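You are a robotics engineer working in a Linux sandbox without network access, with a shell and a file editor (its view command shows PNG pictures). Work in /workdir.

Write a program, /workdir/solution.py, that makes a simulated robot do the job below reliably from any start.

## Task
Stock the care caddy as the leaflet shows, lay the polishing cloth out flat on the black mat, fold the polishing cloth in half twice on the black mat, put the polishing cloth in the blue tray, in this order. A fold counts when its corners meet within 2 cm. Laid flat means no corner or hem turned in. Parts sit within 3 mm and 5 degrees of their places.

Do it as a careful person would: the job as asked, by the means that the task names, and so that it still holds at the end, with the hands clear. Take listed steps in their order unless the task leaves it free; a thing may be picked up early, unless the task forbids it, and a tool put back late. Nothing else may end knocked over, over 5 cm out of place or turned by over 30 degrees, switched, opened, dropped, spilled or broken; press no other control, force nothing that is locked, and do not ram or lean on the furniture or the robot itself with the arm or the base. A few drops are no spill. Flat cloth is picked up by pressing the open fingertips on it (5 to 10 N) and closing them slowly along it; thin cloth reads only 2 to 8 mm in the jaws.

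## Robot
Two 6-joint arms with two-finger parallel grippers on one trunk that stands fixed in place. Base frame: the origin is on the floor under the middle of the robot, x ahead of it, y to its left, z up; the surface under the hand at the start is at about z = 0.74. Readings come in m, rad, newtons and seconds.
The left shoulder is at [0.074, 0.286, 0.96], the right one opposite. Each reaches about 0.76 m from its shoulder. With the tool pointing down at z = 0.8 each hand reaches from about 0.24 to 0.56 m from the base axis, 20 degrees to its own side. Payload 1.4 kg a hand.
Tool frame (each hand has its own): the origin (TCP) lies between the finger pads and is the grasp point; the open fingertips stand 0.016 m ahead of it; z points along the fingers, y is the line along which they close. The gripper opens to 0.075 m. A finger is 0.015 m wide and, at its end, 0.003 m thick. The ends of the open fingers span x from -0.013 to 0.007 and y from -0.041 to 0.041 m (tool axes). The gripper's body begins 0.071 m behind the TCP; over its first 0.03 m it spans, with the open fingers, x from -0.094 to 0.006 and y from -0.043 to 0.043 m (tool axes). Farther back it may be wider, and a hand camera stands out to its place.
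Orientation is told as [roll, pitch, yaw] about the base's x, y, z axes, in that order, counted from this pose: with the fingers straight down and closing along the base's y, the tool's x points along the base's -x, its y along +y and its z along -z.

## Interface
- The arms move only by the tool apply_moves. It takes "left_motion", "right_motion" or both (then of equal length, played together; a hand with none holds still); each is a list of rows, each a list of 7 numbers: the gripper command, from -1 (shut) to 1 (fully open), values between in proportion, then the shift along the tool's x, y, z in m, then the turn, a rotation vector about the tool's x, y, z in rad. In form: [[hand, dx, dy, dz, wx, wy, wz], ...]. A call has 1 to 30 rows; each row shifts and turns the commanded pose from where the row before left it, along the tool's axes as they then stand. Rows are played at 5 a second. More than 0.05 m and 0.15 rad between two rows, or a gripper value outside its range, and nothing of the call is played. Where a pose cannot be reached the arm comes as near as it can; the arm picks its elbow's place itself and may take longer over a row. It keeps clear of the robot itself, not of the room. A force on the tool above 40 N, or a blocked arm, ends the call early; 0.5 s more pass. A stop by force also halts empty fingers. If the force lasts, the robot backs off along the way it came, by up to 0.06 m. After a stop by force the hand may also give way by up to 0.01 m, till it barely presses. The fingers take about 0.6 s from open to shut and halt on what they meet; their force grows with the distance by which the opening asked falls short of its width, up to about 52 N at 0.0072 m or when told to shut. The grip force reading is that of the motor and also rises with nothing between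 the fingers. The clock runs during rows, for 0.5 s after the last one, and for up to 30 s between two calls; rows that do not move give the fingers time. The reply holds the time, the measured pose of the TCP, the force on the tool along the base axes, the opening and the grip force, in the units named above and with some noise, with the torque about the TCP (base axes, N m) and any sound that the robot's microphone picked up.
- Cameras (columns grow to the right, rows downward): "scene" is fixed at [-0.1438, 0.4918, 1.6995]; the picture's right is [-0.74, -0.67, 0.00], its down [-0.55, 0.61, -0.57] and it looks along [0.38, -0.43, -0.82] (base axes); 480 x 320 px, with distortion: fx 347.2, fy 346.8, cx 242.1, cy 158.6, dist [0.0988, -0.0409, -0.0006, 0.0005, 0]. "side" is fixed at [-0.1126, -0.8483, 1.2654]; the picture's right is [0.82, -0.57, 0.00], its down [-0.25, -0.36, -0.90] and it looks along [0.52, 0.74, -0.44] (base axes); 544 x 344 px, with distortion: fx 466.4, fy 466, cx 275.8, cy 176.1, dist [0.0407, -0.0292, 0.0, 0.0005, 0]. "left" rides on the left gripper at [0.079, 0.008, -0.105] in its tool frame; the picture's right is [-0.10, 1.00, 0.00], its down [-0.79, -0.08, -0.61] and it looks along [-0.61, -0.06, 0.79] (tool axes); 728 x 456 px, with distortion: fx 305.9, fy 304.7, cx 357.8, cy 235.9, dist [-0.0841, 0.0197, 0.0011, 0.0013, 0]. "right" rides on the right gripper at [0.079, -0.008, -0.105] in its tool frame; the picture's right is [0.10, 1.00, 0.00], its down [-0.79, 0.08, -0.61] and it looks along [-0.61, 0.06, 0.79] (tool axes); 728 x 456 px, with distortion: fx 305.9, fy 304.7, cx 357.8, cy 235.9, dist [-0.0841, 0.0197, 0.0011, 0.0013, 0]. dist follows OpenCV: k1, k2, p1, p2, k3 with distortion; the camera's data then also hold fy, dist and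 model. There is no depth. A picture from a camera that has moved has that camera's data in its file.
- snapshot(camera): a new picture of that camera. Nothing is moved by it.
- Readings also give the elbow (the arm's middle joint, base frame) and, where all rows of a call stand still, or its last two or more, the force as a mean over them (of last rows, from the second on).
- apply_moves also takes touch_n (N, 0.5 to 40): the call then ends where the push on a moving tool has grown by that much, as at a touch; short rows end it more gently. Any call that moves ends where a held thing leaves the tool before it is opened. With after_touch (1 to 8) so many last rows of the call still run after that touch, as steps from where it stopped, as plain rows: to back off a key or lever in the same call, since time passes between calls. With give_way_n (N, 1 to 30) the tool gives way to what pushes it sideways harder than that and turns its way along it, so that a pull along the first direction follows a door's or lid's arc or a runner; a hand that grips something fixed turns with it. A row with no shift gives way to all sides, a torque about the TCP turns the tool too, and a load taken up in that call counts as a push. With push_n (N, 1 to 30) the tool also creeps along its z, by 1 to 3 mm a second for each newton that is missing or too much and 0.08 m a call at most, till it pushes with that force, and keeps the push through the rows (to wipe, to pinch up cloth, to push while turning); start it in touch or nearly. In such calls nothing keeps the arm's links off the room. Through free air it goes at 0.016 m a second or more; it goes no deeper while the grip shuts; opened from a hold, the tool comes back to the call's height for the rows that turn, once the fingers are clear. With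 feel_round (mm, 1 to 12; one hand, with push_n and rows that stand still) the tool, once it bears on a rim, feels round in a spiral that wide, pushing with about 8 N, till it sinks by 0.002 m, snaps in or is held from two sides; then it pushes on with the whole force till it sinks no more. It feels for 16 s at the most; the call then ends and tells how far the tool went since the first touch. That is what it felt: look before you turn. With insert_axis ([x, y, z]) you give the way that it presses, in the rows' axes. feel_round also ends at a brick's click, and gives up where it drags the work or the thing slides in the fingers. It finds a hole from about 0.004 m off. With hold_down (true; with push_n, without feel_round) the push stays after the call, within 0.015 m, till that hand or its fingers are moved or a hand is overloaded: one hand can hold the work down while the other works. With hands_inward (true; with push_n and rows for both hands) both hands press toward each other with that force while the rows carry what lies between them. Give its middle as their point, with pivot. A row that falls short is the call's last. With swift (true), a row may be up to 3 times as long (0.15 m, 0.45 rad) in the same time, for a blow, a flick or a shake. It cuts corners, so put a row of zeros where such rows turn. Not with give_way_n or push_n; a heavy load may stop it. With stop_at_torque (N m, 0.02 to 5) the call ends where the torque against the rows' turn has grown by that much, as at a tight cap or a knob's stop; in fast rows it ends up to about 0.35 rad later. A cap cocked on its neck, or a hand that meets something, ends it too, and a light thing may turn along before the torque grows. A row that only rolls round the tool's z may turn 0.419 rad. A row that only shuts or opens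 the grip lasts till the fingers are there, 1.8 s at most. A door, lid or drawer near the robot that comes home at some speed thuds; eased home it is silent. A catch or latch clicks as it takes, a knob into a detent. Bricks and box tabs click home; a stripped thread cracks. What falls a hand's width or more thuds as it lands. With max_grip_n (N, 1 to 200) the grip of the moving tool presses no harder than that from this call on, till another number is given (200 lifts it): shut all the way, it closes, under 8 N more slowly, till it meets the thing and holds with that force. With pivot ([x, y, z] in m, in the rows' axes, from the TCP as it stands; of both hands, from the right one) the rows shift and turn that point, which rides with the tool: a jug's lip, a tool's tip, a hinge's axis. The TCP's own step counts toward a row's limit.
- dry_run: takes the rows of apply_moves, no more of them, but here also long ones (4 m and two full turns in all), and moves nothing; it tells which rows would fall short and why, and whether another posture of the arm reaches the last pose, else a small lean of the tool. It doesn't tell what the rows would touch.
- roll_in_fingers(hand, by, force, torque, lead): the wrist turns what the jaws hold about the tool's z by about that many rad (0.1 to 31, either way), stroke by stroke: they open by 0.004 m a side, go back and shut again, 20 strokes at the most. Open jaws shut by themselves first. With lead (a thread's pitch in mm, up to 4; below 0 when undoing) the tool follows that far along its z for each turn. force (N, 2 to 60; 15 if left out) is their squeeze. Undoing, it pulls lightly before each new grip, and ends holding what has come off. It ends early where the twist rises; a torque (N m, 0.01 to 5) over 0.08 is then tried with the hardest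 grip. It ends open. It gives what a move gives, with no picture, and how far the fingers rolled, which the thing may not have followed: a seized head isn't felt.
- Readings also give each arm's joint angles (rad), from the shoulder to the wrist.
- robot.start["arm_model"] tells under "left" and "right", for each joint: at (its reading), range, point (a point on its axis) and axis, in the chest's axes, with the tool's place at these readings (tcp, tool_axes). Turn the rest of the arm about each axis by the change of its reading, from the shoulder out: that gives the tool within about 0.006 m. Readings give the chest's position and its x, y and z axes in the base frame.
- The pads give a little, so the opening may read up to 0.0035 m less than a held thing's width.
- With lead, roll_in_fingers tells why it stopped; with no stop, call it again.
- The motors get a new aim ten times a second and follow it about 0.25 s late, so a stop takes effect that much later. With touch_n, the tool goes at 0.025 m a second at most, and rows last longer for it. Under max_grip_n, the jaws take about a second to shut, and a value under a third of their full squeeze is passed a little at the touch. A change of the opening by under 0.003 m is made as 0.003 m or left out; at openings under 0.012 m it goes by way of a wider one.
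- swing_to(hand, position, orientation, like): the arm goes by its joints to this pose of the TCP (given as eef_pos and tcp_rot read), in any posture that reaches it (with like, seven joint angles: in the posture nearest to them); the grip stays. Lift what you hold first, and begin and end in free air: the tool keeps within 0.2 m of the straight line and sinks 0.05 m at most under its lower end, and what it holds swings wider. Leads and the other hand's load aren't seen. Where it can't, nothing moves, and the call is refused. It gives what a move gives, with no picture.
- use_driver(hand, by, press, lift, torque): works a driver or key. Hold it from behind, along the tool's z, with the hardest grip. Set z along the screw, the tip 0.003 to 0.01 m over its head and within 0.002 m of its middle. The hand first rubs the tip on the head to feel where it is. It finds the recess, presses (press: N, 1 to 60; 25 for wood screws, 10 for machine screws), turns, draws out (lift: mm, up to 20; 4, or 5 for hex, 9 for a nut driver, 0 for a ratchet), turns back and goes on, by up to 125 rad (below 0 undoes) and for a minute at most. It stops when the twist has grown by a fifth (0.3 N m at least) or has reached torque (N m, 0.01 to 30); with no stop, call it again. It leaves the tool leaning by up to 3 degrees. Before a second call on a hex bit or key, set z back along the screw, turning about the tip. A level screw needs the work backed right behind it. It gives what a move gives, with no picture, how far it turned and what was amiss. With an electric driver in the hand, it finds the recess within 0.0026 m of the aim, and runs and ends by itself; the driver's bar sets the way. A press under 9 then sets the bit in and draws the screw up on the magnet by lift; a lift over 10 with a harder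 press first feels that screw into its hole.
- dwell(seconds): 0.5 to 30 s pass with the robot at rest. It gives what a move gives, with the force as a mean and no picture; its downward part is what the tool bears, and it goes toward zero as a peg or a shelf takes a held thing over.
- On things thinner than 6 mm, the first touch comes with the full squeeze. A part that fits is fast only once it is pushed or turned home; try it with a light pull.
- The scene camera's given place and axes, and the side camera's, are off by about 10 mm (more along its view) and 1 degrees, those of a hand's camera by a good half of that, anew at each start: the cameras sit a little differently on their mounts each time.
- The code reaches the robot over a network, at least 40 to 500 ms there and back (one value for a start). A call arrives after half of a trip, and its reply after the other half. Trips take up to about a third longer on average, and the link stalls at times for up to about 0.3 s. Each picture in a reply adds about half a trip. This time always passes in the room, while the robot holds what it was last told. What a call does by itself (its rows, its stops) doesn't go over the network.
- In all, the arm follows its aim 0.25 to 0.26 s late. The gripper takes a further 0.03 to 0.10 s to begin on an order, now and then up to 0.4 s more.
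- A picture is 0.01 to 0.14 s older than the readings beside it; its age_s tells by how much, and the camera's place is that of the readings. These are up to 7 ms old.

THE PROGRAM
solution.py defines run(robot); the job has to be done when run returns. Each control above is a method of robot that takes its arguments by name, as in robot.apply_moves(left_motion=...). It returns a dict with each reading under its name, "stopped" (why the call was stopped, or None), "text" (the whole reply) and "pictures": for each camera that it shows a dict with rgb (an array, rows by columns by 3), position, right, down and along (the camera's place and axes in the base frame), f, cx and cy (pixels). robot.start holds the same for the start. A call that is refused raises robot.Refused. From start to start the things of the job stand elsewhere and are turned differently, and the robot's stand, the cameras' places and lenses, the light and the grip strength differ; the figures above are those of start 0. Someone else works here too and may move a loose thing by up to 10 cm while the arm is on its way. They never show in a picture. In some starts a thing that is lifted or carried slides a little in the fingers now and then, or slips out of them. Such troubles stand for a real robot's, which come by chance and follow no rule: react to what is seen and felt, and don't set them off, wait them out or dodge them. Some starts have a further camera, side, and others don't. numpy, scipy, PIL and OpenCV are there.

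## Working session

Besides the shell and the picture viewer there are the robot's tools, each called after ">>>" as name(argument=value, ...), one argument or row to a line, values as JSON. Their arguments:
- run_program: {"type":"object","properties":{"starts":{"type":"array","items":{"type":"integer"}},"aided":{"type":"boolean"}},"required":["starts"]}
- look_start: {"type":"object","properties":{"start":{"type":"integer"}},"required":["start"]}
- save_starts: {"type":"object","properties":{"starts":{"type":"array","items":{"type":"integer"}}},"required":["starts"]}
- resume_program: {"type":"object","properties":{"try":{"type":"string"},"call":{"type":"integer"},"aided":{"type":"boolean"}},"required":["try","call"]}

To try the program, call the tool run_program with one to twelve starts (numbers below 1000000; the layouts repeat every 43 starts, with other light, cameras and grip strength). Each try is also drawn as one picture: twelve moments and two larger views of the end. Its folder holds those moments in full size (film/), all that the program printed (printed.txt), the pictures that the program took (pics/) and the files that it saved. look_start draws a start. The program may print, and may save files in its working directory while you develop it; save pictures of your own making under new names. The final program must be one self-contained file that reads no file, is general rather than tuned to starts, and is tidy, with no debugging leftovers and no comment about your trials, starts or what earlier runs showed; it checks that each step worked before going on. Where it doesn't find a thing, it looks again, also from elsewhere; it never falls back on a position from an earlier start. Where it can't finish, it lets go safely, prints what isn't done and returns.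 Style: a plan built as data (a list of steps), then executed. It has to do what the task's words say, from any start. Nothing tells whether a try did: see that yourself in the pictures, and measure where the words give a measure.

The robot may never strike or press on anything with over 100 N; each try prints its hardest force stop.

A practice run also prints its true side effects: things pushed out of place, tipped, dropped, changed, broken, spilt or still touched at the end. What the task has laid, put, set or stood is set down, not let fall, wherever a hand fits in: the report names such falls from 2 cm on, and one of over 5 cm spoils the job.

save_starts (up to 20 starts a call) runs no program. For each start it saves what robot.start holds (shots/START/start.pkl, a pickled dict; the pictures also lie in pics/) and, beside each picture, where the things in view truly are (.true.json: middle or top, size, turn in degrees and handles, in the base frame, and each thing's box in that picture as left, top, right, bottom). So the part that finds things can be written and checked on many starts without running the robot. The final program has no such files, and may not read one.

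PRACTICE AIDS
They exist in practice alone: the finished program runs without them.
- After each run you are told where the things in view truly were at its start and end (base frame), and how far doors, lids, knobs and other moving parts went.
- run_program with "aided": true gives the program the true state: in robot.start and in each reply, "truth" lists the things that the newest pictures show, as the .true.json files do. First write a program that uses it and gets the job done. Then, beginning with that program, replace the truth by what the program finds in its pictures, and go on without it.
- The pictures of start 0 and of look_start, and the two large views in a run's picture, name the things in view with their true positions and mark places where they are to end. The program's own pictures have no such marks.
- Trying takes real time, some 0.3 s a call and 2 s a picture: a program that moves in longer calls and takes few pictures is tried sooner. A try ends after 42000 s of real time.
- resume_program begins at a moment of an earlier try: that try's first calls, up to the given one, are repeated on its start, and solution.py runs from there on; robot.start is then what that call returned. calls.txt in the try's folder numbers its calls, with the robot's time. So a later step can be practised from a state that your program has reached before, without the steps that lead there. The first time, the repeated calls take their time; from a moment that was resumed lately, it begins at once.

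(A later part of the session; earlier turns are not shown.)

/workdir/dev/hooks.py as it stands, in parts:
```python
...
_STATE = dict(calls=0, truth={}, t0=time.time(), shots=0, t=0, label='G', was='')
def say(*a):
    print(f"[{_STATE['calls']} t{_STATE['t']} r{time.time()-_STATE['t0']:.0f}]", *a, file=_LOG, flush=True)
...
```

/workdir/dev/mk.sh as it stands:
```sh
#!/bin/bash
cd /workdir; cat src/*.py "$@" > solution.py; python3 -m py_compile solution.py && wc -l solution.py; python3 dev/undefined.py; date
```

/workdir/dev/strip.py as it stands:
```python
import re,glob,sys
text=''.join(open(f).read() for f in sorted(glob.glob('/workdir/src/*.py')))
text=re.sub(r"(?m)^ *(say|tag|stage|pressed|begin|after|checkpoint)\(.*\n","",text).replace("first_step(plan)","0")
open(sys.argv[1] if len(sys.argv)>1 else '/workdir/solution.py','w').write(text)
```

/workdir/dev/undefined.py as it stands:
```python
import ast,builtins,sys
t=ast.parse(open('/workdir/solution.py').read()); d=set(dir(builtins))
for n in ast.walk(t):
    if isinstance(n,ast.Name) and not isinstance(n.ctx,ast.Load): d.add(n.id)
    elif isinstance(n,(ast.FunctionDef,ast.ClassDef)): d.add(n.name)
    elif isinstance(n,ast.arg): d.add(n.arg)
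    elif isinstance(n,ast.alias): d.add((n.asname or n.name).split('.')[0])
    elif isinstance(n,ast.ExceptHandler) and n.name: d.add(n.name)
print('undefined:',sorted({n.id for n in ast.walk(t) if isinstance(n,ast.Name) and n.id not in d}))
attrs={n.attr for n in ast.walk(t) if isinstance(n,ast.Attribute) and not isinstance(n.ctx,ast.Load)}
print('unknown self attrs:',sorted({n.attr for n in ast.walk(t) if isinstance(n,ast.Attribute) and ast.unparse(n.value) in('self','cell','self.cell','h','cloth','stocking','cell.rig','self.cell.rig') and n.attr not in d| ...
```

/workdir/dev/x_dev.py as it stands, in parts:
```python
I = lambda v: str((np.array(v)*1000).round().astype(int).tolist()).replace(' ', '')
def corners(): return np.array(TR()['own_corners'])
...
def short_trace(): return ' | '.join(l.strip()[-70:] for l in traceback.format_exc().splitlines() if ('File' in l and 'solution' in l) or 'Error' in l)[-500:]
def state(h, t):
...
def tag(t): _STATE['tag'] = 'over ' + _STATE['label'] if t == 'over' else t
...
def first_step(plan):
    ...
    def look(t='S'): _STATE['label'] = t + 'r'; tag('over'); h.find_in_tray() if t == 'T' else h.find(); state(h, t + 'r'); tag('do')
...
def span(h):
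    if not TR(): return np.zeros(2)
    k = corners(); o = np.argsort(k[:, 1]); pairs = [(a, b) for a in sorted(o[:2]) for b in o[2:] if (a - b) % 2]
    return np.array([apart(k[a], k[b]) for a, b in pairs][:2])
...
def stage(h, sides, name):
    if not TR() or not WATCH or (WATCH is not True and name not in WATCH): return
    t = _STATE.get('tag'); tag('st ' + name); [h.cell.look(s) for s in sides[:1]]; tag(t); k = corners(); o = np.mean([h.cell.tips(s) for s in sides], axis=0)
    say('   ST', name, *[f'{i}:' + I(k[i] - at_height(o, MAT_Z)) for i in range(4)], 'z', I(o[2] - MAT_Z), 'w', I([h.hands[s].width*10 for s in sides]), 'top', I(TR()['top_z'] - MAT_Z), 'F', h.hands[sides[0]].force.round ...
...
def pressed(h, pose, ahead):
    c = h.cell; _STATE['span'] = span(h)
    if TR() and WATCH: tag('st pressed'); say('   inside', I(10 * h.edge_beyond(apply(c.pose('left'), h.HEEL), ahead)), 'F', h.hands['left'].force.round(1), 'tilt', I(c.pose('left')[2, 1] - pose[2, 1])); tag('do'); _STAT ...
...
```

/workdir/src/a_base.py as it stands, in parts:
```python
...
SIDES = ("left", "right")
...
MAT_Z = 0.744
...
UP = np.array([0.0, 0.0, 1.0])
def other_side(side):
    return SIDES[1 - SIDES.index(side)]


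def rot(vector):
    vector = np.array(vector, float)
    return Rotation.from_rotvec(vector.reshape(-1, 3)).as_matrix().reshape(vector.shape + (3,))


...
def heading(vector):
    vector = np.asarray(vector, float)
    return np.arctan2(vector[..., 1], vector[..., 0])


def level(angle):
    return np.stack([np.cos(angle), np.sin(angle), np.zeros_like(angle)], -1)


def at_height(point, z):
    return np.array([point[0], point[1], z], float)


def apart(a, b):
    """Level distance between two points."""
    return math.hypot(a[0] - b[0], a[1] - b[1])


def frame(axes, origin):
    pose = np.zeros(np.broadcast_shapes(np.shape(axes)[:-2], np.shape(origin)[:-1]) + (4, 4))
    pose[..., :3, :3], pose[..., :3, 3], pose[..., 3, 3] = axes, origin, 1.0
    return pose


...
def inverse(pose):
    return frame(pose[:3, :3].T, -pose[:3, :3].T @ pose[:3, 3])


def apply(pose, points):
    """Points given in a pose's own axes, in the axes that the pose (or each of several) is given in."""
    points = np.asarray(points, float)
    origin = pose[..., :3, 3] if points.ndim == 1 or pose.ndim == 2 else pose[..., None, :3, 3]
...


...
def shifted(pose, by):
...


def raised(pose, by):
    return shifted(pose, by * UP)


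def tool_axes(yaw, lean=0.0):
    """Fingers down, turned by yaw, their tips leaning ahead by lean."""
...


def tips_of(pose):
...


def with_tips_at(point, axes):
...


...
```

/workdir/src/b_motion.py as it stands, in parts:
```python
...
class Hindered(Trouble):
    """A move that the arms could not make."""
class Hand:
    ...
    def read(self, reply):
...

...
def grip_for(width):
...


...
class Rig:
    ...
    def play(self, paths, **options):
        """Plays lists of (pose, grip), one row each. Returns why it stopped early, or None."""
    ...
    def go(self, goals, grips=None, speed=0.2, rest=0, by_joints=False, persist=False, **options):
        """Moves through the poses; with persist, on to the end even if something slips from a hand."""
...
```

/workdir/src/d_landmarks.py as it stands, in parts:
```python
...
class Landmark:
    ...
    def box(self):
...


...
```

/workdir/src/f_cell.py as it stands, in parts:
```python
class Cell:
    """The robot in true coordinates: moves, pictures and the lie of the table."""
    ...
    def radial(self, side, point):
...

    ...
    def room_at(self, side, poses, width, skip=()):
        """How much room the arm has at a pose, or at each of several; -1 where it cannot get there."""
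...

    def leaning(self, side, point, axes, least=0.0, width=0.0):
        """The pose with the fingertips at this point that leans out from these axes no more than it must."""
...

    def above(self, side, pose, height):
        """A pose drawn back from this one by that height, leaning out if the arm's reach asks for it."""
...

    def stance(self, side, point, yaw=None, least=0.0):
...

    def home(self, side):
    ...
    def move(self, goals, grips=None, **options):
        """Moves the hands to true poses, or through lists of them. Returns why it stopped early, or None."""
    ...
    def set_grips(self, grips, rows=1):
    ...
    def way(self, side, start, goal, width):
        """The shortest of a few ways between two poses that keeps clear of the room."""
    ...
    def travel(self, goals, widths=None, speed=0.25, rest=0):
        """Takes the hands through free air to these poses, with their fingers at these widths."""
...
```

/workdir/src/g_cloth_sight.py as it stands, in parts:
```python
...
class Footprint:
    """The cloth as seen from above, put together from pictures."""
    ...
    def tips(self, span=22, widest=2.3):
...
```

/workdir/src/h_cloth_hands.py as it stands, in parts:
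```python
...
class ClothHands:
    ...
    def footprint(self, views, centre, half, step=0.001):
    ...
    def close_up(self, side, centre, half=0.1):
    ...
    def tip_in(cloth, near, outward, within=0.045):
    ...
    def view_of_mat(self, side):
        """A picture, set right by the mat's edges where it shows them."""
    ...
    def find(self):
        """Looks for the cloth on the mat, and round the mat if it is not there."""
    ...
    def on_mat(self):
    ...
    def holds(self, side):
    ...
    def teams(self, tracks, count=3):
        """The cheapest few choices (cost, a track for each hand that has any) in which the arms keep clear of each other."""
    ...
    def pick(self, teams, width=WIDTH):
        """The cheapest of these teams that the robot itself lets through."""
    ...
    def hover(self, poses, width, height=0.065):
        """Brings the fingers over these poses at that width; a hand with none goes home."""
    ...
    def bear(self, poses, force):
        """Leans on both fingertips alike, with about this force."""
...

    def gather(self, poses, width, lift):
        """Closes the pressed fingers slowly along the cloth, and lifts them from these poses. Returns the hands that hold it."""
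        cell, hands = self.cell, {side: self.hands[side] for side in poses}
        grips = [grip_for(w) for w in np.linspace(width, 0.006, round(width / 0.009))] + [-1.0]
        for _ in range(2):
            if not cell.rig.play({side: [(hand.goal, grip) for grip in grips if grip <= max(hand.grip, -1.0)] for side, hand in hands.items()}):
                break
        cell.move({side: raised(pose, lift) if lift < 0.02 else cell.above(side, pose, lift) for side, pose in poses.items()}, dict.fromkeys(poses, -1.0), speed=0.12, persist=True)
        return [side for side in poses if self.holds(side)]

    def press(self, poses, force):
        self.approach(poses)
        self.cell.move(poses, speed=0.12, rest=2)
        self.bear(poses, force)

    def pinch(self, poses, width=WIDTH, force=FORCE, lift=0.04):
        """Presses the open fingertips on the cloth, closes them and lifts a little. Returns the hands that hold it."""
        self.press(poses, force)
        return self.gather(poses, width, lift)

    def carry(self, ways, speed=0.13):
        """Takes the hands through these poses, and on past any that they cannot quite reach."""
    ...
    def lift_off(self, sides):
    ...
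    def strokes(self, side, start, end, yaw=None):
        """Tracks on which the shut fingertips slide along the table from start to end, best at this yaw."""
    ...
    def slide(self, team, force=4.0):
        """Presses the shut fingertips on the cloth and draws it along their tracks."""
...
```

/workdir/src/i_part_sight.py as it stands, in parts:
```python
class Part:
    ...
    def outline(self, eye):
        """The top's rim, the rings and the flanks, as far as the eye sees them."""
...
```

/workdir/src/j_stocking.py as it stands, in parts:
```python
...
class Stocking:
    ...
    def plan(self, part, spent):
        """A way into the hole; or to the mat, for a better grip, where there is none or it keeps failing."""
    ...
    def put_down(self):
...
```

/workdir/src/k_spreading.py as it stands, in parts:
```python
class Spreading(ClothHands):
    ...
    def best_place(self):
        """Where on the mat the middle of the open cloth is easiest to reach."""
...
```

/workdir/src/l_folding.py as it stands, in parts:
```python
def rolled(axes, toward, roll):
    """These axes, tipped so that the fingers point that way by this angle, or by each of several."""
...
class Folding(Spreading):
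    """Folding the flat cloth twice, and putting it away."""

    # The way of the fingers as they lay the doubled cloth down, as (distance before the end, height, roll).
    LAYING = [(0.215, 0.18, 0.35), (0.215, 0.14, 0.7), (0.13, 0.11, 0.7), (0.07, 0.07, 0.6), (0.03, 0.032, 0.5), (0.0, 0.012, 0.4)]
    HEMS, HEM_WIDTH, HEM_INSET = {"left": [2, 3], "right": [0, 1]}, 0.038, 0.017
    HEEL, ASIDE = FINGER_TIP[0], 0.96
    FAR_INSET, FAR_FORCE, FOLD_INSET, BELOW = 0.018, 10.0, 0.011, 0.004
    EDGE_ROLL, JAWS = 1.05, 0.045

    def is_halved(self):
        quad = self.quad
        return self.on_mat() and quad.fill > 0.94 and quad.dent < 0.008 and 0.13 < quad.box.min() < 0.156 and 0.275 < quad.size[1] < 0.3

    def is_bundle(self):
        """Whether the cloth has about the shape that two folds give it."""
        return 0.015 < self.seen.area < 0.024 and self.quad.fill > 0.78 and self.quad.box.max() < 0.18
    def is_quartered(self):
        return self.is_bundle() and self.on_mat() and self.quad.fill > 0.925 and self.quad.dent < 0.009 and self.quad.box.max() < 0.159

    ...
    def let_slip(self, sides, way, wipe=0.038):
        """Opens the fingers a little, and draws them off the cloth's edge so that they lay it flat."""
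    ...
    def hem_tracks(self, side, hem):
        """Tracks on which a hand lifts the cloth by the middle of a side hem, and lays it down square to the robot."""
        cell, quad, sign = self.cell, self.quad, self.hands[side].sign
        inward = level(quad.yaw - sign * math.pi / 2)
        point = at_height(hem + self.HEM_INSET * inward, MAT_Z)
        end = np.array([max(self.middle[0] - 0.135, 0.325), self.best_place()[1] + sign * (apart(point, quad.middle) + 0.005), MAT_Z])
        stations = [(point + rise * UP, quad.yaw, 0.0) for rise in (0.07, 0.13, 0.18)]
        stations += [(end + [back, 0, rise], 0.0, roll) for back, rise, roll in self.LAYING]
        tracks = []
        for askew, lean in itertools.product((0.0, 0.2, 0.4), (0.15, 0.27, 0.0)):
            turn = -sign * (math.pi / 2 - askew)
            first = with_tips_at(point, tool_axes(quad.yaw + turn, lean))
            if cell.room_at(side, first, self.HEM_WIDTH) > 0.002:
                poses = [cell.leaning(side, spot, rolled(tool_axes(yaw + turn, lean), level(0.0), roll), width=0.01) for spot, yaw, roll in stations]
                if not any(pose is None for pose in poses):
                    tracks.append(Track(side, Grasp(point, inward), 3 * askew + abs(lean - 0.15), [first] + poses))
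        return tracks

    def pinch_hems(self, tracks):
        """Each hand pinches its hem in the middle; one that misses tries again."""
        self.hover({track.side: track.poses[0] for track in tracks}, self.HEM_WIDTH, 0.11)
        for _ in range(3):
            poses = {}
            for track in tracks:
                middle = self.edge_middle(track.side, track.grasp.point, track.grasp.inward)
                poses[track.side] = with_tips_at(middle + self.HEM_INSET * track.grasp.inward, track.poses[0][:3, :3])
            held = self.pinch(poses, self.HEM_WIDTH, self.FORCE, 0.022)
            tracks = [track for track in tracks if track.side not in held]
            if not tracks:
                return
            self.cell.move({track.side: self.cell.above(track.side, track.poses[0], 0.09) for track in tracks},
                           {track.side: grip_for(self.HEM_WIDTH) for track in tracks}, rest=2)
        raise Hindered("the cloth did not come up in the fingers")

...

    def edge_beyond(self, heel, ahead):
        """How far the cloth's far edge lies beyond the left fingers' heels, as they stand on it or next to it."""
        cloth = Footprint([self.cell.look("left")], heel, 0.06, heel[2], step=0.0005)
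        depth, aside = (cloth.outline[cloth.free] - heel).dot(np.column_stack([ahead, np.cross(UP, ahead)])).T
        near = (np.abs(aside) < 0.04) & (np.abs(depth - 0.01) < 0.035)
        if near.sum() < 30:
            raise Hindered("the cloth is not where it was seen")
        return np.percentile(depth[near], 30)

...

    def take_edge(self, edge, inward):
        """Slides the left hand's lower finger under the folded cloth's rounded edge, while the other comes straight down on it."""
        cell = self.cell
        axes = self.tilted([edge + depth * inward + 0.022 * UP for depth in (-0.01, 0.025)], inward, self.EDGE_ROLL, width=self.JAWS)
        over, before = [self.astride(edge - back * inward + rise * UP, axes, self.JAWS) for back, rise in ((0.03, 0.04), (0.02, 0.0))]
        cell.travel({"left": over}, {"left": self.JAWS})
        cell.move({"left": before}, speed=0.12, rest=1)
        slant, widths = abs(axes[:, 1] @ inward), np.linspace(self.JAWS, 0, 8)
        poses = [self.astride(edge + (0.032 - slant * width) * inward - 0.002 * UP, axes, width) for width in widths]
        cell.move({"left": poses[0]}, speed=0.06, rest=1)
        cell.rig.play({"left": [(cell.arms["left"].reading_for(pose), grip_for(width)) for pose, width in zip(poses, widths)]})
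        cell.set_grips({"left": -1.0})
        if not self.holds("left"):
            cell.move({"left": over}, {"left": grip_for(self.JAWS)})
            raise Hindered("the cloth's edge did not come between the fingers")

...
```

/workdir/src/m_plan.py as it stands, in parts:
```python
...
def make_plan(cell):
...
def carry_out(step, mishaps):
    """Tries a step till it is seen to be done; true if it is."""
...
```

```bash
cd /workdir; cat > dev/x_w.py <<'E'
class Late(BaseException): pass
LIMIT, WATCH = 4900, []
def clock():
    if time.time() - _STATE['t0'] > LIMIT: raise Late()
_begin = begin
def begin(step): clock(); _begin(step)
def _loose_flat(self):
    q = self.quad
    return (self.seen.area > 0.077 and self.on_mat() and q.missing.max() < 0.028 and q.sides.min() > 0.268 and q.dent < 0.012 and abs(q.yaw) < 0.25 and apart(q.middle, self.best_place()) < 0.06)
Folding.is_flat = _loose_flat
def layers():
    """Corner ids as [[right, left] of the lower layer, of the upper]."""
    k = corners(); o = np.argsort(k[:, 1]); pairs = [(a, b) for a in sorted(o[:2]) for b in o[2:] if (a - b) % 2]
    return sorted(pairs, key=lambda p: k[list(p), 2].sum())
def hem_pose(h, side, far, ahead, lean, inset):
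    c = h.cell; view = h.view_of_mat(side); left = np.cross(UP, ahead)
    cloth = h.footprint([view], far - 0.04 * ahead, 0.2); depth, aside = (cloth.outline[cloth.free] - far).dot(np.column_stack([-ahead, left])).T
    edge = (np.abs(aside) < 0.035) & (np.abs(depth) < 0.045); start = np.median(depth[edge]) if edge.sum() > 10 else np.nan
    ends = [(np.abs(depth - start - 0.06) < 0.025) & (sign * aside > 0.06) for sign in (-1, 1)]
    if min(e.sum() for e in ends) < 15: say('   no ends'); mid = 0.0; start = np.nan_to_num(start)
    else: mid = np.mean([np.median(aside[e]) for e in ends])
    middle = at_height(far - start * ahead + mid * left, MAT_Z); yaw = heading(ahead)
    poses = [frame(a, middle - inset * ahead - a @ h.HEEL) for a in tool_axes(yaw, np.radians(np.arange(lean, 43, 2)))]
    beyond = 0.012 * (level(c.radial(side, far)) + UP)
    pose = next(p for p in poses if c.room_at(side, shifted(p, beyond), 0.055) > 0.002)
    return middle, pose @ view.mount @ inverse(view.pose) @ view.tool, round(math.degrees(math.acos(-pose[2, 2])))
def beyond_heel(h, side, ahead):
    heel = apply(h.cell.pose(side), h.HEEL); cloth = Footprint([h.cell.look(side)], heel, 0.07, max(heel[2], MAT_Z + 0.002), step=0.0005)
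    depth, aside = (cloth.outline[cloth.free] - heel).dot(np.column_stack([ahead, np.cross(UP, ahead)])).T
    near = (np.abs(aside) < 0.05) & (np.abs(depth - 0.01) < 0.035)
    return np.percentile(depth[near], 30) if near.sum() > 30 else np.nan
def trial(h, side, far, ahead, lean, W, inset, F, step, n, first):
    c, left, hand = h.cell, np.cross(UP, ahead), h.hands[side]; clock()
    over = c.above(side, with_tips_at(far - 0.02 * ahead, tool_axes(heading(ahead), 0.2)), 0.095)
    if first: c.travel({side: over}, {side: W}, rest=1)
    else: c.move({side: over}, {side: grip_for(W)}, rest=1)
    tag('x hover'); far, pose, got = hem_pose(h, side, far, ahead, lean, inset + 0.002); k0 = corners(); ids = np.array(layers())
    aim = pose
    for i in range(3):
        c.move({side: [raised(aim, 0.022), raised(aim, -0.005)]}, speed=0.1, rest=1)
        heel = apply(c.pose(side), h.HEEL); tag('x stand')
        deep, aside = beyond_heel(h, side, ahead) - inset - 0.001, (heel - apply(pose, h.HEEL)) @ left
        say('   stand deep', I(deep * 10), 'aside', I(aside * 10), 'z', I(10 * (heel[2] - MAT_Z)), 'F', hand.force.round(1))
        if hand.force[2] < 2 and heel[2] > MAT_Z + 0.0042: aim = raised(aim, -0.004)
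        elif not abs(deep) > 0.004 and abs(aside) < 0.0035: break
        else: aim = shifted(aim, 0.6 * (np.nan_to_num(deep) * ahead - aside * left))
    h.bear({side: pose}, F); tag('x pressed'); inside = beyond_heel(h, side, ahead); k1 = corners(); p1 = c.pose(side); f1 = hand.force[2]
    grips = [grip_for(w) for w in np.linspace(W, 0.006, round(W / step))] + [-1.0]
    c.rig.play({side: [(hand.goal, g) for g in grips]}); tag('x shut'); c.look(side); k2 = corners(); w = hand.width; p2 = c.pose(side)
    lifted = ''
    if n % 2:
        goal = hand.goal.copy(); c.move({side: raised(frame(pose[:3, :3], p2[:3, 3]), 0.014)}, speed=0.12, persist=True); tag('x lifted'); c.look(side)
        lifted = f" lifted w {hand.width*1000:.1f} {I(((corners() - k1) @ left)[ids] * [1, -1])}"; c.rig.go({side: goal}, speed=0.1, rest=1)
    c.rig.play({side: [(hand.goal, grip_for(x)) for x in np.linspace(0.008, W + 0.006, 6)]})
    c.move({side: raised(frame(pose[:3, :3], c.pose(side)[:3, 3]), 0.02)}, speed=0.12)
    say('TRY', n, side[0], f"lean {got} W {W*1000:.0f} in {inset*1000:.0f} F {F} step {step*1000:.0f} | inside {inside*1000:.0f} F {f1:.1f} tilt {p1[2,1]*1000:.0f},{p2[2,1]*1000:.0f} slid {I((p2-p1)[:2,3])} | w {w*1000:.1f} in {I(((k2 - k1) @ left)[ids] * [1, -1])}" + lifted,
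        'spans', I((k1[ids[:, 1]] - k1[ids[:, 0]]) @ left), 'off', I((k1[ids[1]] - k1[ids[0]]).mean(0)[:2]), 'z', I(k1[ids, 2] - MAT_Z))
    return far
def hold_fold(h, near, ahead):
    c, left, axes = h.cell, np.cross(UP, ahead), tool_axes(heading(ahead), 0.22); clock()
    pose = with_tips_at(near + 0.011 * ahead, axes); h.hover({'left': pose}, h.WIDTH)
    tag('x near'); cloth = h.close_up('left', near + 0.06 * ahead, 0.2)
    middle = np.mean([h.tip_in(cloth, near + 0.03 * ahead + sign * 0.135 * left, sign * left - ahead, 0.07) for sign in (-1, 1)], axis=0)
    depth, aside = (cloth.outline[cloth.free] - middle).dot(np.column_stack([ahead, left])).T
    edge = np.min(depth[np.abs(aside) < 0.04], initial=0.0); edge = np.median(depth[(np.abs(np.abs(aside) - 0.025) < 0.012) & (depth < edge + 0.03)])
    pose = with_tips_at(at_height(middle + (edge + 0.011) * ahead, MAT_Z), axes); k = corners(); ids = np.array(layers())
    if not h.pinch({'left': pose}, h.WIDTH, h.FORCE, 0.018): raise Hindered('no fold')
    c.move({'left': with_tips_at(at_height(tips_of(pose), MAT_Z + 0.016), rolled(tool_axes(heading(ahead), 0.12), -left, h.ASIDE))}, speed=0.1, rest=1)
    say('NEAR w', I(h.hands['left'].width * 10), 'at', I(tips_of(pose) - near)); return pose
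def free_fold(h, pose):
    c = h.cell; c.travel({'right': c.stance('right', tips_of(pose) + [0.08, -0.2, 0.16], 0.0)})
    c.move({'left': raised(pose, 0.014)}, speed=0.1); c.move({'left': raised(pose, -0.008)}, speed=0.1, rest=1)
    c.set_grips({'left': grip_for(0.052)}, 6); h.lift_off(['left'])
def smooth(h):
    q = h.quad; ahead = level(q.yaw); left = np.cross(UP, ahead); middle = q.corners[[1, 2]].mean(0); ways = {}
    for side, i, s in (('right', 1, -1), ('left', 2, 1)):
        start = at_height(q.corners[i] - 0.03 * s * left - 0.025 * ahead, MAT_Z); ways[side] = h.strokes(side, start, start + s * (0.012 + max(0, 0.29 - q.sides[1]) / 2) * left)
    h.slide(h.pick(h.teams(ways), 0.0))
def series(h, start, count=99):
    c = h.cell; rng = np.random.default_rng(start + _STATE['calls']); n = 0
    side = 'left' if h.quad.middle[1] > 0.005 else 'right'; near_first = side == 'right' and start % 2
    while n < count:
        try:
            ahead = level(h.quad.yaw); far, near = [at_height(h.quad.corners[e].mean(axis=0), MAT_Z) for e in ([1, 2], [0, 3])]
            if near_first: held = hold_fold(h, near, ahead)
            else: c.travel({other_side(side): c.home(other_side(side))})
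            for i in range(min(3, count)):
                far = trial(h, side, far, ahead, [4, 4, 14, -6][rng.integers(4)], rng.choice([0.038, 0.052]), rng.choice([0.009, 0.015]), rng.choice([6, 12]), rng.choice([0.0045, 0.009]), n, i == 0); n += 1
            h.lift_off([side])
            if near_first: free_fold(h, held)
        except (Trouble, ValueError, IndexError, StopIteration) as e: say('MISHAP', e, short_trace()); h.put_down(); n += 1
        clock(); _STATE['label'] = 'Fx'; tag('over'); h.find(); state(h, 'Fx')
        if h.quad.sides[1] < 0.28 or span(h).min() < 0.272:
            with contextlib.suppress(Trouble): smooth(h)
            tag('over'); h.find(); state(h, 'Fs')
def cycles(robot):
    cell = Cell(robot); plan, mishaps = make_plan(cell), (Trouble, robot.Refused, ValueError, IndexError)
    try:
        if first_step(plan) == len(plan): return
        h = _STATE['cloth']; start = int(os.getcwd().split('start')[-1]); carry_out(plan[6], mishaps)
        while carry_out(plan[7], mishaps):
            carry_out(plan[8], mishaps)
            if h.quad.box.min() < 0.165 and h.quad.size[1] > 0.27 and h.quad.fill > 0.88: series(h, start)
    except Late: say('LATE')
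_run = cycles
E
echo "165 153_start5 146 look('F');series(h,1,2);series(h,2,1)" >> dev/resume.txt; dev/mk.sh dev/hooks.py dev/x_dev.py dev/x_w.py
```

```text
3074 solution.py
undefined: []
unknown self attrs: ['__dict__', 'mem']
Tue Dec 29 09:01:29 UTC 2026
```

>>> resume_program(
  try="153_start5",
  call=146,
  aided=true,
)

```text
start 5: the program ran to its end; ended at 423 s after 76 calls; force stops 0; side effects: none; picture: runs/165_start5/film.png
truly, at the start (base frame, m): floor oil bottle middle [0.219, -0.456, 0.79], turned -174.0 degrees; beeswax jar middle [0.288, -0.432, 0.76], turned 9.0 degrees; felt buffer middle [0.3, -0.551, 0.764], turned -9.0 degrees; light stain pot middle [0.24, -0.352, 0.763], turned -49.0 degrees; dark stain pot middle [0.279, -0.297, 0.763], turned -172.0 degrees; polishing cloth middle [0.47, 0.301, 0.76], its own corners [[0.431, 0.285, 0.741], [0.487, 0.192, 0.741], [0.421, 0.252, 0.747], [0.538, 0.385, 0.743]], 22% lying open; black mat top [0.353, -0.07, 0.744], turned -90.0 degrees; tray top [0.283, 0.285, 0.744], turned -92.0 degrees; care caddy middle [0.423, -0.395, 0.753], turned -90.0 degrees; blue tray middle [0.283, 0.285, 0.75], turned -92.0 degrees; leaflet middle [0.679, -0.193, 0.873], turned -100.0 degrees
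truly, at the end (base frame, m): floor oil bottle middle [0.219, -0.456, 0.79], turned -174.0 degrees; beeswax jar middle [0.288, -0.432, 0.76], turned 9.0 degrees; felt buffer middle [0.3, -0.551, 0.764], turned -9.0 degrees; light stain pot middle [0.24, -0.352, 0.763], turned -49.0 degrees; dark stain pot middle [0.279, -0.297, 0.763], turned -172.0 degrees; polishing cloth middle [0.394, -0.048, 0.747], its own corners [[0.463, -0.189, 0.751], [0.461, 0.091, 0.745], [0.458, 0.095, 0.749], [0.466, -0.179, 0.753]], 52% lying open; black mat top [0.353, -0.07, 0.744], turned -90.0 degrees; tray top [0.283, 0.285, 0.744], turned -92.0 degrees; blue tray middle [0.283, 0.285, 0.75], turned -92.0 degrees; care caddy middle [0.423, -0.395, 0.753], turned -90.0 degrees
```

```bash
cd /workdir; cut -c1-260 runs/165_start5/log.txt
```

```text
[149 t273.8 r1841] STATE Fr open 0.52 area 0.0425 sides [146,290,144,290] fill 0.988 dent 1 yaw -0 box [147,292] mat 1 MEET {21:9,30:2} z [7,1,3,9] xy [[53,-148],[63,137],[54,137],[52,-149]]
[158 t303.7 r2105] NEAR w 15 at [9,-4,0]
[160 t308.5 r2178]    no ends
[162 t311.8 r2215]    stand deep -22 aside 3 z 46 F [-1.4 -1.4  4.3]
[169 t330.0 r2411] TRY 0 r lean 14 W 38 in 15 F 12 step 4 | inside 13 F 11.0 tilt 4,21 slid [7,6] | w 2.7 in [[22,11],[21,11]] spans [286,283] off [-5,1] z [[7,1],[8,2]]
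[171 t331.7 r2429]    no ends
[173 t334.9 r2457]    stand deep -43 aside -4 z 50 F [-0.8 -0.6  5. ]
[175 t337.6 r2489]    stand deep -13 aside -9 z 50 F [ 2.  -0.8  7.1]
[185 t352.3 r2661] TRY 1 r lean 0 W 38 in 9 F 12 step 9 | inside 9 F 10.8 tilt 2,28 slid [0,3] | w 2.2 in [[11,13],[19,13]] lifted w 2.1 [[8,17],[15,16]] spans [273,273] off [-6,2] z [[8,1],[9,2]]
[194 t367.8 r2788] STATE Fx open 0.49 area 0.0402 sides [145,287,142,269] fill 0.929 dent 4 yaw 1 box [152,284] mat 1 MEET {21:9,30:11} z [8,1,2,9] xy [[50,-146],[55,135],[46,136],[52,-135]]
[206 t386.8 r2889] STATE Fs open 0.5 area 0.0414 sides [144,294,141,281] fill 0.944 dent 4 yaw 0 box [150,293] mat 1 MEET {21:6,30:8} z [7,1,5,8] xy [[51,-150],[56,137],[52,141],[52,-142]]
[211 t398.7 r2919]    stand deep -19 aside 2 z 51 F [0.  0.4 6. ]
[218 t415.9 r3112] TRY 0 r lean 0 W 52 in 15 F 12 step 9 | inside 14 F 11.1 tilt 2,5 slid [0,1] | w 8.7 in [[24,22],[26,22]] spans [287,282] off [-1,7] z [[6,1],[8,5]]
[222 t421.1 r3126] STATE Fx open 0.52 area 0.0416 sides [144,285,143,289] fill 0.974 dent 2 yaw 2 box [147,290] mat 1 MEET {21:6,30:10} z [7,1,5,9] xy [[58,-144],[56,136],[53,140],[61,-134]]
[222 t421.1 r3126] END
```

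```bash
cd /workdir; python3 - <<'E'
import re
p='src/h_cloth_hands.py'; s=open(p).read()
old=s[s.index("    def gather(self, poses, width, lift):"):s.index("    def press(self, poses, force):")]
new='''    def gather(self, sides, width):
        """Closes the pressed fingers slowly along the cloth."""
        hands = {side: self.hands[side] for side in sides}
        grips = [grip_for(w) for w in np.linspace(width, 0.006, round(width / 0.009))] + [-1.0]
        for _ in range(2):
            if not self.cell.rig.play({side: [(hand.goal, grip) for grip in grips if grip <= max(hand.grip, -1.0)] for side, hand in hands.items()}):
                break

    def ungather(self, sides, width):
        """Opens the pressed fingers along the cloth, which draws it flat again."""
        self.cell.rig.play({side: [(self.hands[side].goal, grip_for(w)) for w in np.linspace(0.008, width + 0.008, 6)] for side in sides})

    def take_up(self, poses, lift):
        """Lifts the shut fingers from these poses. Returns the hands that hold the cloth."""
        goals = {side: raised(pose, lift) if lift < 0.02 else self.cell.above(side, pose, lift) for side, pose in poses.items()}
        self.cell.move(goals, dict.fromkeys(poses, -1.0), speed=0.12, persist=True)
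        return [side for side in poses if self.holds(side)]

'''
s=s.replace(old,new)
s=s.replace("""        self.press(poses, force)
        return self.gather(poses, width, lift)""","""        self.press(poses, force)
        self.gather(poses, width)
        return self.take_up(poses, lift)""")
open(p,'w').write(s)

p='src/l_folding.py'; s=open(p).read()
s=s.replace("    FAR_INSET, FAR_FORCE, FOLD_INSET, BELOW = 0.018, 10.0, 0.011, 0.004\n","    FAR_WIDTH, FAR_INSET, FAR_FORCE, FAR_LEAN, FAR_TRIES = 0.052, 0.014, 11.0, 4, 4\n    FOLD_INSET, BELOW, HEM_LEAN = 0.011, 0.004, 0.15\n")
s=s.replace("(0.15, 0.27, 0.0)):","(self.HEM_LEAN, 0.27, 0.0)):").replace("abs(lean - 0.15)","abs(lean - self.HEM_LEAN)")
s=s.replace("""            held = self.pinch(poses, self.HEM_WIDTH, self.FORCE, 0.022)
""","""            self.press(poses, self.FORCE)
            pressed(self, list(poses))
            self.gather(poses, self.HEM_WIDTH)
            stage(self, list(poses), 'hems')
            held = self.take_up(poses, 0.022)
""")
old=s[s.index("    def edge_beyond(self"):s.index("    def take_edge(self")]
new='''    def edge_beyond(self, side, ahead):
        """How far the cloth's far edge lies beyond the fingers' heels, as they stand on it or next to it."""
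        heel = apply(self.cell.pose(side), self.HEEL)
        cloth = Footprint([self.cell.look(side)], heel, 0.07, heel[2], step=0.0005)
        depth, aside = (cloth.outline[cloth.free] - heel).dot(np.column_stack([ahead, np.cross(UP, ahead)])).T
        near = (np.abs(aside) < 0.05) & (np.abs(depth - 0.01) < 0.035)
        if near.sum() < 30:
            raise Hindered("the cloth is not where it was seen")
        return np.percentile(depth[near], 30)

    def stand_on_edge(self, side, pose, ahead):
        """Sets the fingers down lightly, again and again till their heels stand just inside the edge and in line with the pose."""
        cell, left, aim = self.cell, np.cross(UP, ahead), pose
        for _ in range(4):
            cell.move({side: [raised(aim, 0.022), raised(aim, -0.005)]}, speed=0.1, rest=1)
            heel = apply(cell.pose(side), self.HEEL)
            tag('edge')
            deep, aside = self.edge_beyond(side, ahead) - self.FAR_INSET, (heel - apply(pose, self.HEEL)) @ left
            tag('do')
            say('   stand deep', I(deep * 10), 'aside', I(aside * 10), 'z', I(10 * (heel[2] - MAT_Z)), 'F', self.hands[side].force.round(1))
            if self.hands[side].force[2] < 2 and heel[2] > MAT_Z + 0.0042:
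                aim = raised(aim, -0.004)
            elif abs(deep) < 0.004 and abs(aside) < 0.003:
                break
            else:
                aim = shifted(aim, 0.6 * (deep * ahead - aside * left))

    def far_pose(self, side, edge, ahead):
        """The least leaning pose whose fingers stand on the far hems at this point of the edge, or None if it is out of reach."""
        heel, beyond = edge - (self.FAR_INSET + 0.002) * ahead, 0.012 * (level(self.cell.radial(side, edge)) + UP)
        poses = [frame(axes, heel - axes @ self.HEEL) for axes in tool_axes(heading(ahead), np.radians(np.arange(self.FAR_LEAN, 43, 2)))]
        return next((pose for pose in poses if self.cell.room_at(side, shifted(pose, beyond), self.FAR_WIDTH) > 0.002), None)

    def far_middle(self, view, far, ahead):
        """The middle of the halved cloth's far edge, as a picture shows it."""
        cloth, left = self.footprint([view], far - 0.04 * ahead, 0.2), np.cross(UP, ahead)
        beyond, aside = (cloth.outline[cloth.free] - far).dot(np.column_stack([ahead, left])).T
        edge = (np.abs(aside) < 0.035) & (np.abs(beyond) < 0.045)
        start = np.median(beyond[edge]) if edge.sum() > 10 else np.nan
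        ends = [(np.abs(start - beyond - 0.045) < 0.025) & (sign * aside > 0.06) for sign in (-1, 1)]
        if min(end.sum() for end in ends) < 15:
            raise Hindered("the cloth is not where it was seen")
        return far + start * ahead + np.mean([np.median(aside[end]) for end in ends]) * left

    def has_both_hems(self, side, ahead):
        return self.hands[side].width > 0.0026

    def pinch_far_hems(self, side, far, ahead):
        """Pinches both layers' hems by their middle; a pinch that did not gather them evenly is undone and made anew."""
        cell = self.cell
        for _ in range(self.FAR_TRIES):
            begin_try(self)
            cell.move({side: cell.above(side, with_tips_at(far - 0.02 * ahead, tool_axes(heading(ahead), 0.2)), 0.095)}, {side: grip_for(self.FAR_WIDTH)}, rest=1)
            tag('st hover')
            view = self.view_of_mat(side)
            tag('do')
            far = self.far_middle(view, far, ahead)
            pose = self.far_pose(side, far, ahead)
            if pose is None:
                raise Hindered("the hands cannot get at the cloth there")
            pose = pose @ view.mount @ inverse(view.pose) @ view.tool
            self.stand_on_edge(side, pose, ahead)
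            self.bear({side: pose}, self.FAR_FORCE)
            pressed(self, [side])
            self.gather([side], self.FAR_WIDTH)
            here = {side: frame(pose[:3, :3], cell.pose(side)[:3, 3])}
            if self.has_both_hems(side, ahead) and self.take_up(here, 0.016):
                stage(self, [side], 'far')
                return
            self.ungather([side], self.FAR_WIDTH)
            cell.move({side: raised(here[side], 0.02)}, speed=0.12)
        raise Hindered("the cloth's hems did not come up evenly in the fingers")

    def pinch_fold(self, side, near, ahead):
        """Pinches the fold by its middle, and leaves a little more to the half that will lie below."""
        cell, left, axes = self.cell, np.cross(UP, ahead), tool_axes(heading(ahead), 0.22)
        for _ in range(3):
            cell.move({side: with_tips_at(near + 0.065 * UP, axes)}, {side: grip_for(self.WIDTH)}, rest=1)
            tag('st near')
            cloth = self.close_up(side, near + 0.06 * ahead, 0.2)
            tag('do')
            ends = [self.tip_in(cloth, near + 0.03 * ahead + sign * 0.135 * left, sign * left - ahead, 0.07) for sign in (-1, 1)]
            middle = np.mean(ends, axis=0)
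            depth, aside = (cloth.outline[cloth.free] - middle).dot(np.column_stack([ahead, left])).T
            edge = np.min(depth[np.abs(aside) < 0.04], initial=0.0)
            edge = np.median(depth[(np.abs(np.abs(aside) - 0.025) < 0.012) & (depth < edge + 0.03)])
            say('   near', I(middle - near), 'edge', I(edge), 'ends', I(apart(*ends)), I(ends[1] - ends[0]), 'hand', I(cell.tips(other_side(side)) - middle))
            point = at_height(middle + (edge + self.FOLD_INSET) * ahead + self.hands[side].sign * self.BELOW * left, MAT_Z)
            if self.pinch({side: with_tips_at(point, axes)}, self.WIDTH, self.FORCE, 0.018):
                return
        raise Hindered("the cloth did not come up in the fingers")

    def fold_again(self):
        """Both hands lift the halved cloth by the middles of its long edges, and lay it down with the new fold toward the tray."""
        cell, yaw = self.cell, self.quad.yaw
        far, near = [at_height(self.quad.corners[ends].mean(axis=0), MAT_Z) for ends in ([1, 2], [0, 3])]
        first, second = SIDES if far[1] > -0.005 else SIDES[::-1]
        ahead, outward = level(yaw), level(yaw + self.hands[first].sign * math.pi / 2)
        cell.travel({first: cell.stance(first, far - 0.03 * ahead + 0.1 * UP, yaw), second: cell.stance(second, near + [0.03, 0, 0.16] - 0.18 * outward, yaw)},
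                    {first: self.FAR_WIDTH, second: self.WIDTH})
        self.pinch_far_hems(first, far, ahead)
        cell.move({first: with_tips_at(at_height(cell.tips(first), MAT_Z + 0.018), rolled(tool_axes(yaw, 0.12), -outward, self.ASIDE))}, speed=0.1, rest=1)
        self.pinch_fold(second, near, ahead)
        stage(self, [second], 'pinched')
        self.lay_over(first, second)

    def lay_over(self, far_side, near_side):
        """Lifts the cloth, with the hands rolled so that the right one is upright, and lays it down toward the left."""
        cell, left = self.cell, level(math.pi / 2)
        middle, span = np.mean([cell.tips(side) for side in SIDES], axis=0), cell.tips(far_side) - cell.tips(near_side)
        end = at_height([middle[0], np.clip(0.1, self.middle[1] - 0.01, self.middle[1] + 0.125)], MAT_Z)
        stations = [(at_height(middle, MAT_Z + rise), share) for rise, share in ((0.07, 0.0), (0.13, 0.2), (0.175, 0.7))]
        stations += [(end - min(back, 0.2) * left + rise * UP, 1.0) for back, rise, _ in self.LAYING]
        roll, ways = self.ASIDE * (far_side == "right"), {}
        for side, sign in ((far_side, 1), (near_side, -1)):
            half = sign * (apart(span, np.zeros(3)) - 0.002) / 2
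            ways[side] = [cell.leaning(side, point + half * level((1 - share) * heading(span)),
                                       rolled(rot(-share * self.quad.yaw * UP) @ cell.pose(side)[:3, :3], -left, share * roll), width=0.01) for point, share in stations]
        if any(pose is None for way in ways.values() for pose in way):
            raise Hindered("the hands cannot get at the cloth there")
        self.carry({side: way[:3] for side, way in ways.items()})
        stage(self, ['right', 'left'], 'lay3')
        self.carry({side: way[3:] for side, way in ways.items()})
        stage(self, ['right', 'left'], 'lay9')
        self.let_slip(SIDES, left)

'''
s=s.replace(old,new)
s=s.replace("self.quad.fill > 0.925 and self.quad.dent < 0.009 and self.quad.box.max() < 0.159","self.seen.area > 0.0208 and self.quad.fill > 0.925 and self.quad.dent < 0.009 and self.quad.box.max() < 0.159")
open(p,'w').write(s)
E
grep -n "^SIDES" src/a_base.py; grep -n "pressed\|begin" dev/strip.py; cat dev/fake.py | head -40; cat dev/t_f2.py | head -40
```

```text
14:SIDES = ("left", "right")
3:text=re.sub(r"(?m)^ *(say|tag|stage|pressed|begin|after|checkpoint)\(.*\n","",text).replace("first_step(plan)","0")
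"""kinematic stand-in for the robot, to catch slips in the code before a real run"""
import sys,pickle,json,glob,os,numpy as np,importlib.util
s=int(sys.argv[1]); os.makedirs(f'/tmp/fake/start{s}',exist_ok=True); os.chdir(f'/tmp/fake/start{s}')
sp=importlib.util.spec_from_file_location('solution','/workdir/solution.py'); S=importlib.util.module_from_spec(sp); sys.modules['solution']=S; sp.loader.exec_module(S)
st=pickle.load(open(f'/workdir/shots/{s}/start.pkl','rb')); th={}
for f in glob.glob(f'/workdir/shots/{s}/pics/*.true.json'):
    for t in json.load(open(f))['things']: th[t['name']]=t
st['truth']=list(th.values())
class R:
    Refused=RuntimeError; start=st
    def __init__(s):
        s.K={k:S.Kinematics(st,k) for k in S.SIDES}; s.p={k:s.K[k].first for k in S.SIDES}; s.q={k:s.K[k].solve(s.p[k]) for k in S.SIDES}; s.r=dict(st); s.t=0
        for k in S.SIDES: s.K[k].range[2,0]=0.38
    def apply_moves(s,**kw):
        for k in S.SIDES:
            for row in kw.get(k+'_motion',[]):
                assert np.linalg.norm(row[1:4])<=0.05 and np.linalg.norm(row[4:])<=0.15 and abs(row[0])<=1,row
                s.p[k]=s.p[k]@S.nudge(np.array(row[1:])); q=s.K[k].solve(s.p[k])
                if not s.K[k].allows(q): print('unreachable row',k,s.p[k][:3,3].round(3),q.round(2),S._STATE['calls'])
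                else: s.q[k]=q
                s.r[k+'_gripper_width']=max(0.003,(row[0]+1)/2*0.075)
            s.r[k+'_eef_pos']=s.p[k][:3,3]; s.r[k+'_tcp_rot']=S.Rotation.from_matrix(s.p[k][:3,:3]@S.FINGERS_DOWN).as_euler('xyz'); s.r[k+'_joint angles']=np.insert(s.q[k],2,0)
        s.t+=0.6+0.2*max(len(v) for k,v in kw.items() if 'motion' in k); s.r['t']=round(s.t,1); s.r.pop('arm_model',None)
        return dict(s.r)
    def snapshot(s,camera):
        pic=dict(st['pictures'].get(camera,st['pictures']['scene']))
        if camera in S.SIDES:
            v=S.View(pic); v.pose=s.p[camera]@S.inverse(s.K[camera].first)@v.told
            pic.update(position=v.pose[:3,3],right=v.pose[:3,0],down=v.pose[:3,1],along=v.pose[:3,2])
            if not hasattr(s,'rays'): s.rays=v.local_rays(np.stack(np.meshgrid(np.arange(v.width),np.arange(v.height)),-1))
            r=s.rays@v.pose[:3,:3].T; P=v.pose[:3,3]+r*((0.744-v.pose[2,3])/np.minimum(r[...,2:],-1e-6))
            im=np.zeros((v.height,v.width,3),np.uint8); im[:]=(110,150,120); m=np.array(th['black mat']['top'])
            im[(abs(P-m)[...,:2]<S.MAT_HALF).all(-1)]=(110,110,115)
            if S._STATE.get('fake') is not None:
                k=np.array(S._STATE['fake']); im[np.all([np.cross(b-a,P[...,:2]-a)>0 for a,b in zip(k,np.roll(k,-1,0))],axis=0)]=(240,200,90)
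            elif S._STATE.get('tag')!='survey':
                im[(abs(P-m)[...,:2]<[0.11,0.14]).all(-1)]=(240,200,90); im[(abs(P-th['polishing cloth']['centre'])[...,:2]<0.06).all(-1)]=(240,200,90)
            pic['rgb']=im
            if str(S._STATE.get('tag')).startswith('over'): S._STATE['truth']['polishing cloth']['own_corners']=(m+np.array([[1,1,0],[1,-1,0],[-1,-1,0],[-1,1,0]])*[0.11,0.14,0]).round(3).tolist()
        return dict(pictures={camera:pic},stopped=None)
from t_face2 import *
Y=np.array([0,1.,0]); X=np.array([1.,0,0])
def rolled(axes,toward,roll): return rot(np.multiply.outer(roll,np.cross(toward,UP)))@axes
def gapb(a,b,wa=0.005,wb=0.04):
    A,B=arm_balls(K['left'],K['left'].solve(a),wa),arm_balls(K['right'],K['right'].solve(b),wb)
    d=np.linalg.norm(A[0][:,None]-B[0][None],axis=2)-A[1][:,None]-B[1]; i,j=np.unravel_index(d.argmin(),d.shape)
    return f'{1000*(d.min()-0.025):4.0f}({i-FINGER_BALL_COUNT:2},{j-FINGER_BALL_COUNT:2})'
for m in [(0.353,-0.12),(0.353,0.13)]:
    room=rooms[m]; xe=max(m[0]-0.135,0.335); cy=np.clip(0.04,m[1]-0.03,m[1]+0.03); print(m)
    near=np.array([xe-0.003,cy,MAT_Z]); far=near+0.132*X
    for ll in (-20,-10,0,8):
      for r in (48,56,64):
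        P=with_tips_at(far+0.018*UP,rolled(tool_axes(0.,R(ll)),-Y,R(r)))
        print(ll,r,ok('left',P,room,0.01),ok('left',raised(P,0.16),room,0.01),*[gapb(P,with_tips_at(near,tool_axes(R(y),R(l)))) for y,l in ((0,0),(0,10),(0,22),(0,28),(-15,10),(-15,22),(15,22))])
```

```bash
cd /workdir; sed -i 's/(say|tag|stage|pressed|begin|after|checkpoint)/(say|tag|stage|pressed|begin|begin_try|after|checkpoint)/' dev/strip.py
cat > dev/x_w.py <<'E'
class Late(BaseException): pass
LIMIT, WATCH, FORCED = 5400, ['hems', 'far', 'lay3'], 3
START = int(os.getcwd().split('start')[-1]); _rng = np.random.default_rng(START)
def clock():
    if time.time() - _STATE['t0'] > LIMIT: raise Late()
_begin = begin
def begin(step):
    if not step.name.endswith('again'): clock()
    _begin(step); _STATE['tries'] = 0
def _loose_flat(self):
    q = self.quad
    return (self.seen.area > 0.078 and self.on_mat() and q.missing.max() < 0.02 and q.sides.min() > 0.272 and q.dent < 0.01 and abs(q.yaw) < 0.25 and apart(q.middle, self.best_place()) < 0.05)
Folding.is_flat = _loose_flat; Folding.FAR_TRIES = 7
if START % 2: Folding.HEM_WIDTH, Folding.HEM_INSET, Folding.HEM_LEAN = 0.05, 0.011, 0.08
def layers():
    k = corners(); o = np.argsort(k[:, 1]); pairs = [(a, b) for a in sorted(o[:2]) for b in o[2:] if (a - b) % 2]
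    return np.array(sorted(pairs, key=lambda p: k[list(p), 2].sum()))
def begin_try(h):
    n = _STATE['tries'] = _STATE.get('tries', 0) + 1; _STATE['forced'] = n <= FORCED and time.time() - _STATE['t0'] < LIMIT - 500
    v = [float(_rng.choice(x)) for x in ((0.044, 0.052, 0.06), (0.01, 0.014, 0.02), (7, 11, 16), (0, 4, 12))] if _STATE['forced'] else (0.052, 0.014, 11.0, 4)
    Folding.FAR_WIDTH, Folding.FAR_INSET, Folding.FAR_FORCE, Folding.FAR_LEAN = v
def pressed(h, sides):
    tag('x pressed'); c = h.cell
    inside = h.edge_beyond(sides[0], level(h.quad.yaw)) if h.quad.box.min() < 0.2 else [c.look(s) for s in sides] and 0
    _STATE['before'] = corners(), {s: c.pose(s) for s in sides}, {s: h.hands[s].force[2] for s in sides}, inside; tag('do')
_stage = stage
def stage(h, sides, name):
    if name != 'hems': return _stage(h, sides, name)
    c = h.cell; tag('x shut'); [c.look(s) for s in sides]; tag('do'); k1, p1, f, _ = _STATE['before']; k2 = corners(); ahead = level(h.quad.yaw)
    for s in sides:
        o = np.argsort(-h.hands[s].sign * k1[:, 1])[:2]; o = o[np.argsort(k1[o, 0])]; slid = (c.pose(s) - p1[s])[:3, 3]
        say('HEM', s[0], f"W {h.HEM_WIDTH*1000:.0f} F {f[s]:.1f} w {h.hands[s].width*1000:.1f} in {I(((k2 - k1)[o] - slid) @ ahead * [1, -1])} tails {I((k2[o] - c.tips(s)) @ ahead)} slid {I(slid[:2])} tilt {p1[s][2,1]*1000:.0f}")
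def _both(h, side, ahead):
    c, left = h.cell, np.cross(UP, ahead); k1, p1, f, inside = _STATE['before']; p1 = p1[side]; tag('x shut'); c.look(side); tag('do')
    k2, p2, w = corners(), c.pose(side), h.hands[side].width; ids = layers(); slid = (p2 - p1)[:3, 3]
    came = ((k2 - k1 - slid) @ left)[ids] * [1, -1]; good = w > 0.0026 and np.ptp(came) < 0.0125 and came.mean() > 0.3 * h.FAR_WIDTH
    say('TRY', _STATE['tries'], side[0], f"lean {math.degrees(math.acos(-p1[2, 2])):.0f} W {h.FAR_WIDTH*1000:.0f} in {inside*1000:.0f} F {f[side]:.0f} tilt {p1[2,1]*1000:.0f},{p2[2,1]*1000:.0f} slid {I(slid[:2])} | w {w*1000:.1f} came {I(came)} {'ok' if good else 'BAD'} |",
        'spans', I((k1[ids[:, 1]] - k1[ids[:, 0]]) @ left), 'off', I((k1[ids[1]] - k1[ids[0]]).mean(0)[:2]), 'tails', I(((k2 - tips_of(p2)) @ left)[ids]))
    return good and not _STATE['forced']
Folding.has_both_hems = _both
_run2 = _run
def _run(robot):
    try: _run2(robot)
    except Late: say('LATE')
E
echo "166 153_start5 146 look('F');knob(FORCED=0);h.fold_again();look('G')" >> dev/resume.txt; dev/mk.sh dev/hooks.py dev/x_dev.py dev/x_w.py
```

```text
3051 solution.py
undefined: []
unknown self attrs: ['__dict__', 'mem']
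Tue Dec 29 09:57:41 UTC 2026
```

>>> resume_program(
  try="153_start5",
  call=146,
  aided=true,
)

```text
start 5: the program ran to its end; ended at 295 s after 15 calls; force stops 0; side effects: ck cloth is still touched; picture: runs/166_start5/film.png
truly, at the start (base frame, m): floor oil bottle middle [0.219, -0.456, 0.79], turned -174.0 degrees; beeswax jar middle [0.288, -0.432, 0.76], turned 9.0 degrees; felt buffer middle [0.3, -0.551, 0.764], turned -9.0 degrees; light stain pot middle [0.24, -0.352, 0.763], turned -49.0 degrees; dark stain pot middle [0.279, -0.297, 0.763], turned -172.0 degrees; polishing cloth middle [0.47, 0.301, 0.76], its own corners [[0.431, 0.285, 0.741], [0.487, 0.192, 0.741], [0.421, 0.252, 0.747], [0.538, 0.385, 0.743]], 22% lying open; black mat top [0.353, -0.07, 0.744], turned -90.0 degrees; tray top [0.283, 0.285, 0.744], turned -92.0 degrees; care caddy middle [0.423, -0.395, 0.753], turned -90.0 degrees; blue tray middle [0.283, 0.285, 0.75], turned -92.0 degrees; leaflet middle [0.679, -0.193, 0.873], turned -100.0 degrees
truly, at the end (base frame, m): floor oil bottle middle [0.219, -0.456, 0.79], turned -174.0 degrees; beeswax jar middle [0.288, -0.432, 0.76], turned 9.0 degrees; felt buffer middle [0.3, -0.551, 0.764], turned -9.0 degrees; light stain pot middle [0.24, -0.352, 0.763], turned -49.0 degrees; dark stain pot middle [0.279, -0.297, 0.763], turned -172.0 degrees; polishing cloth middle [0.392, -0.047, 0.748], its own corners [[0.463, -0.17, 0.751], [0.471, 0.073, 0.745], [0.463, 0.074, 0.747], [0.468, -0.161, 0.752]], 48% lying open; black mat top [0.353, -0.07, 0.744], turned -90.0 degrees; tray top [0.283, 0.285, 0.744], turned -92.0 degrees; blue tray middle [0.283, 0.285, 0.75], turned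 -92.0 degrees; leaflet middle [0.679, -0.193, 0.873], turned -100.0 degrees; care caddy middle [0.423, -0.395, 0.753], turned -90.0 degrees; shipping label middle [0.323, 0.555, 0.815], turned -90.0 degrees; label feeder middle [0.349, 0.555, 0.777], turned -90.0 degrees
```

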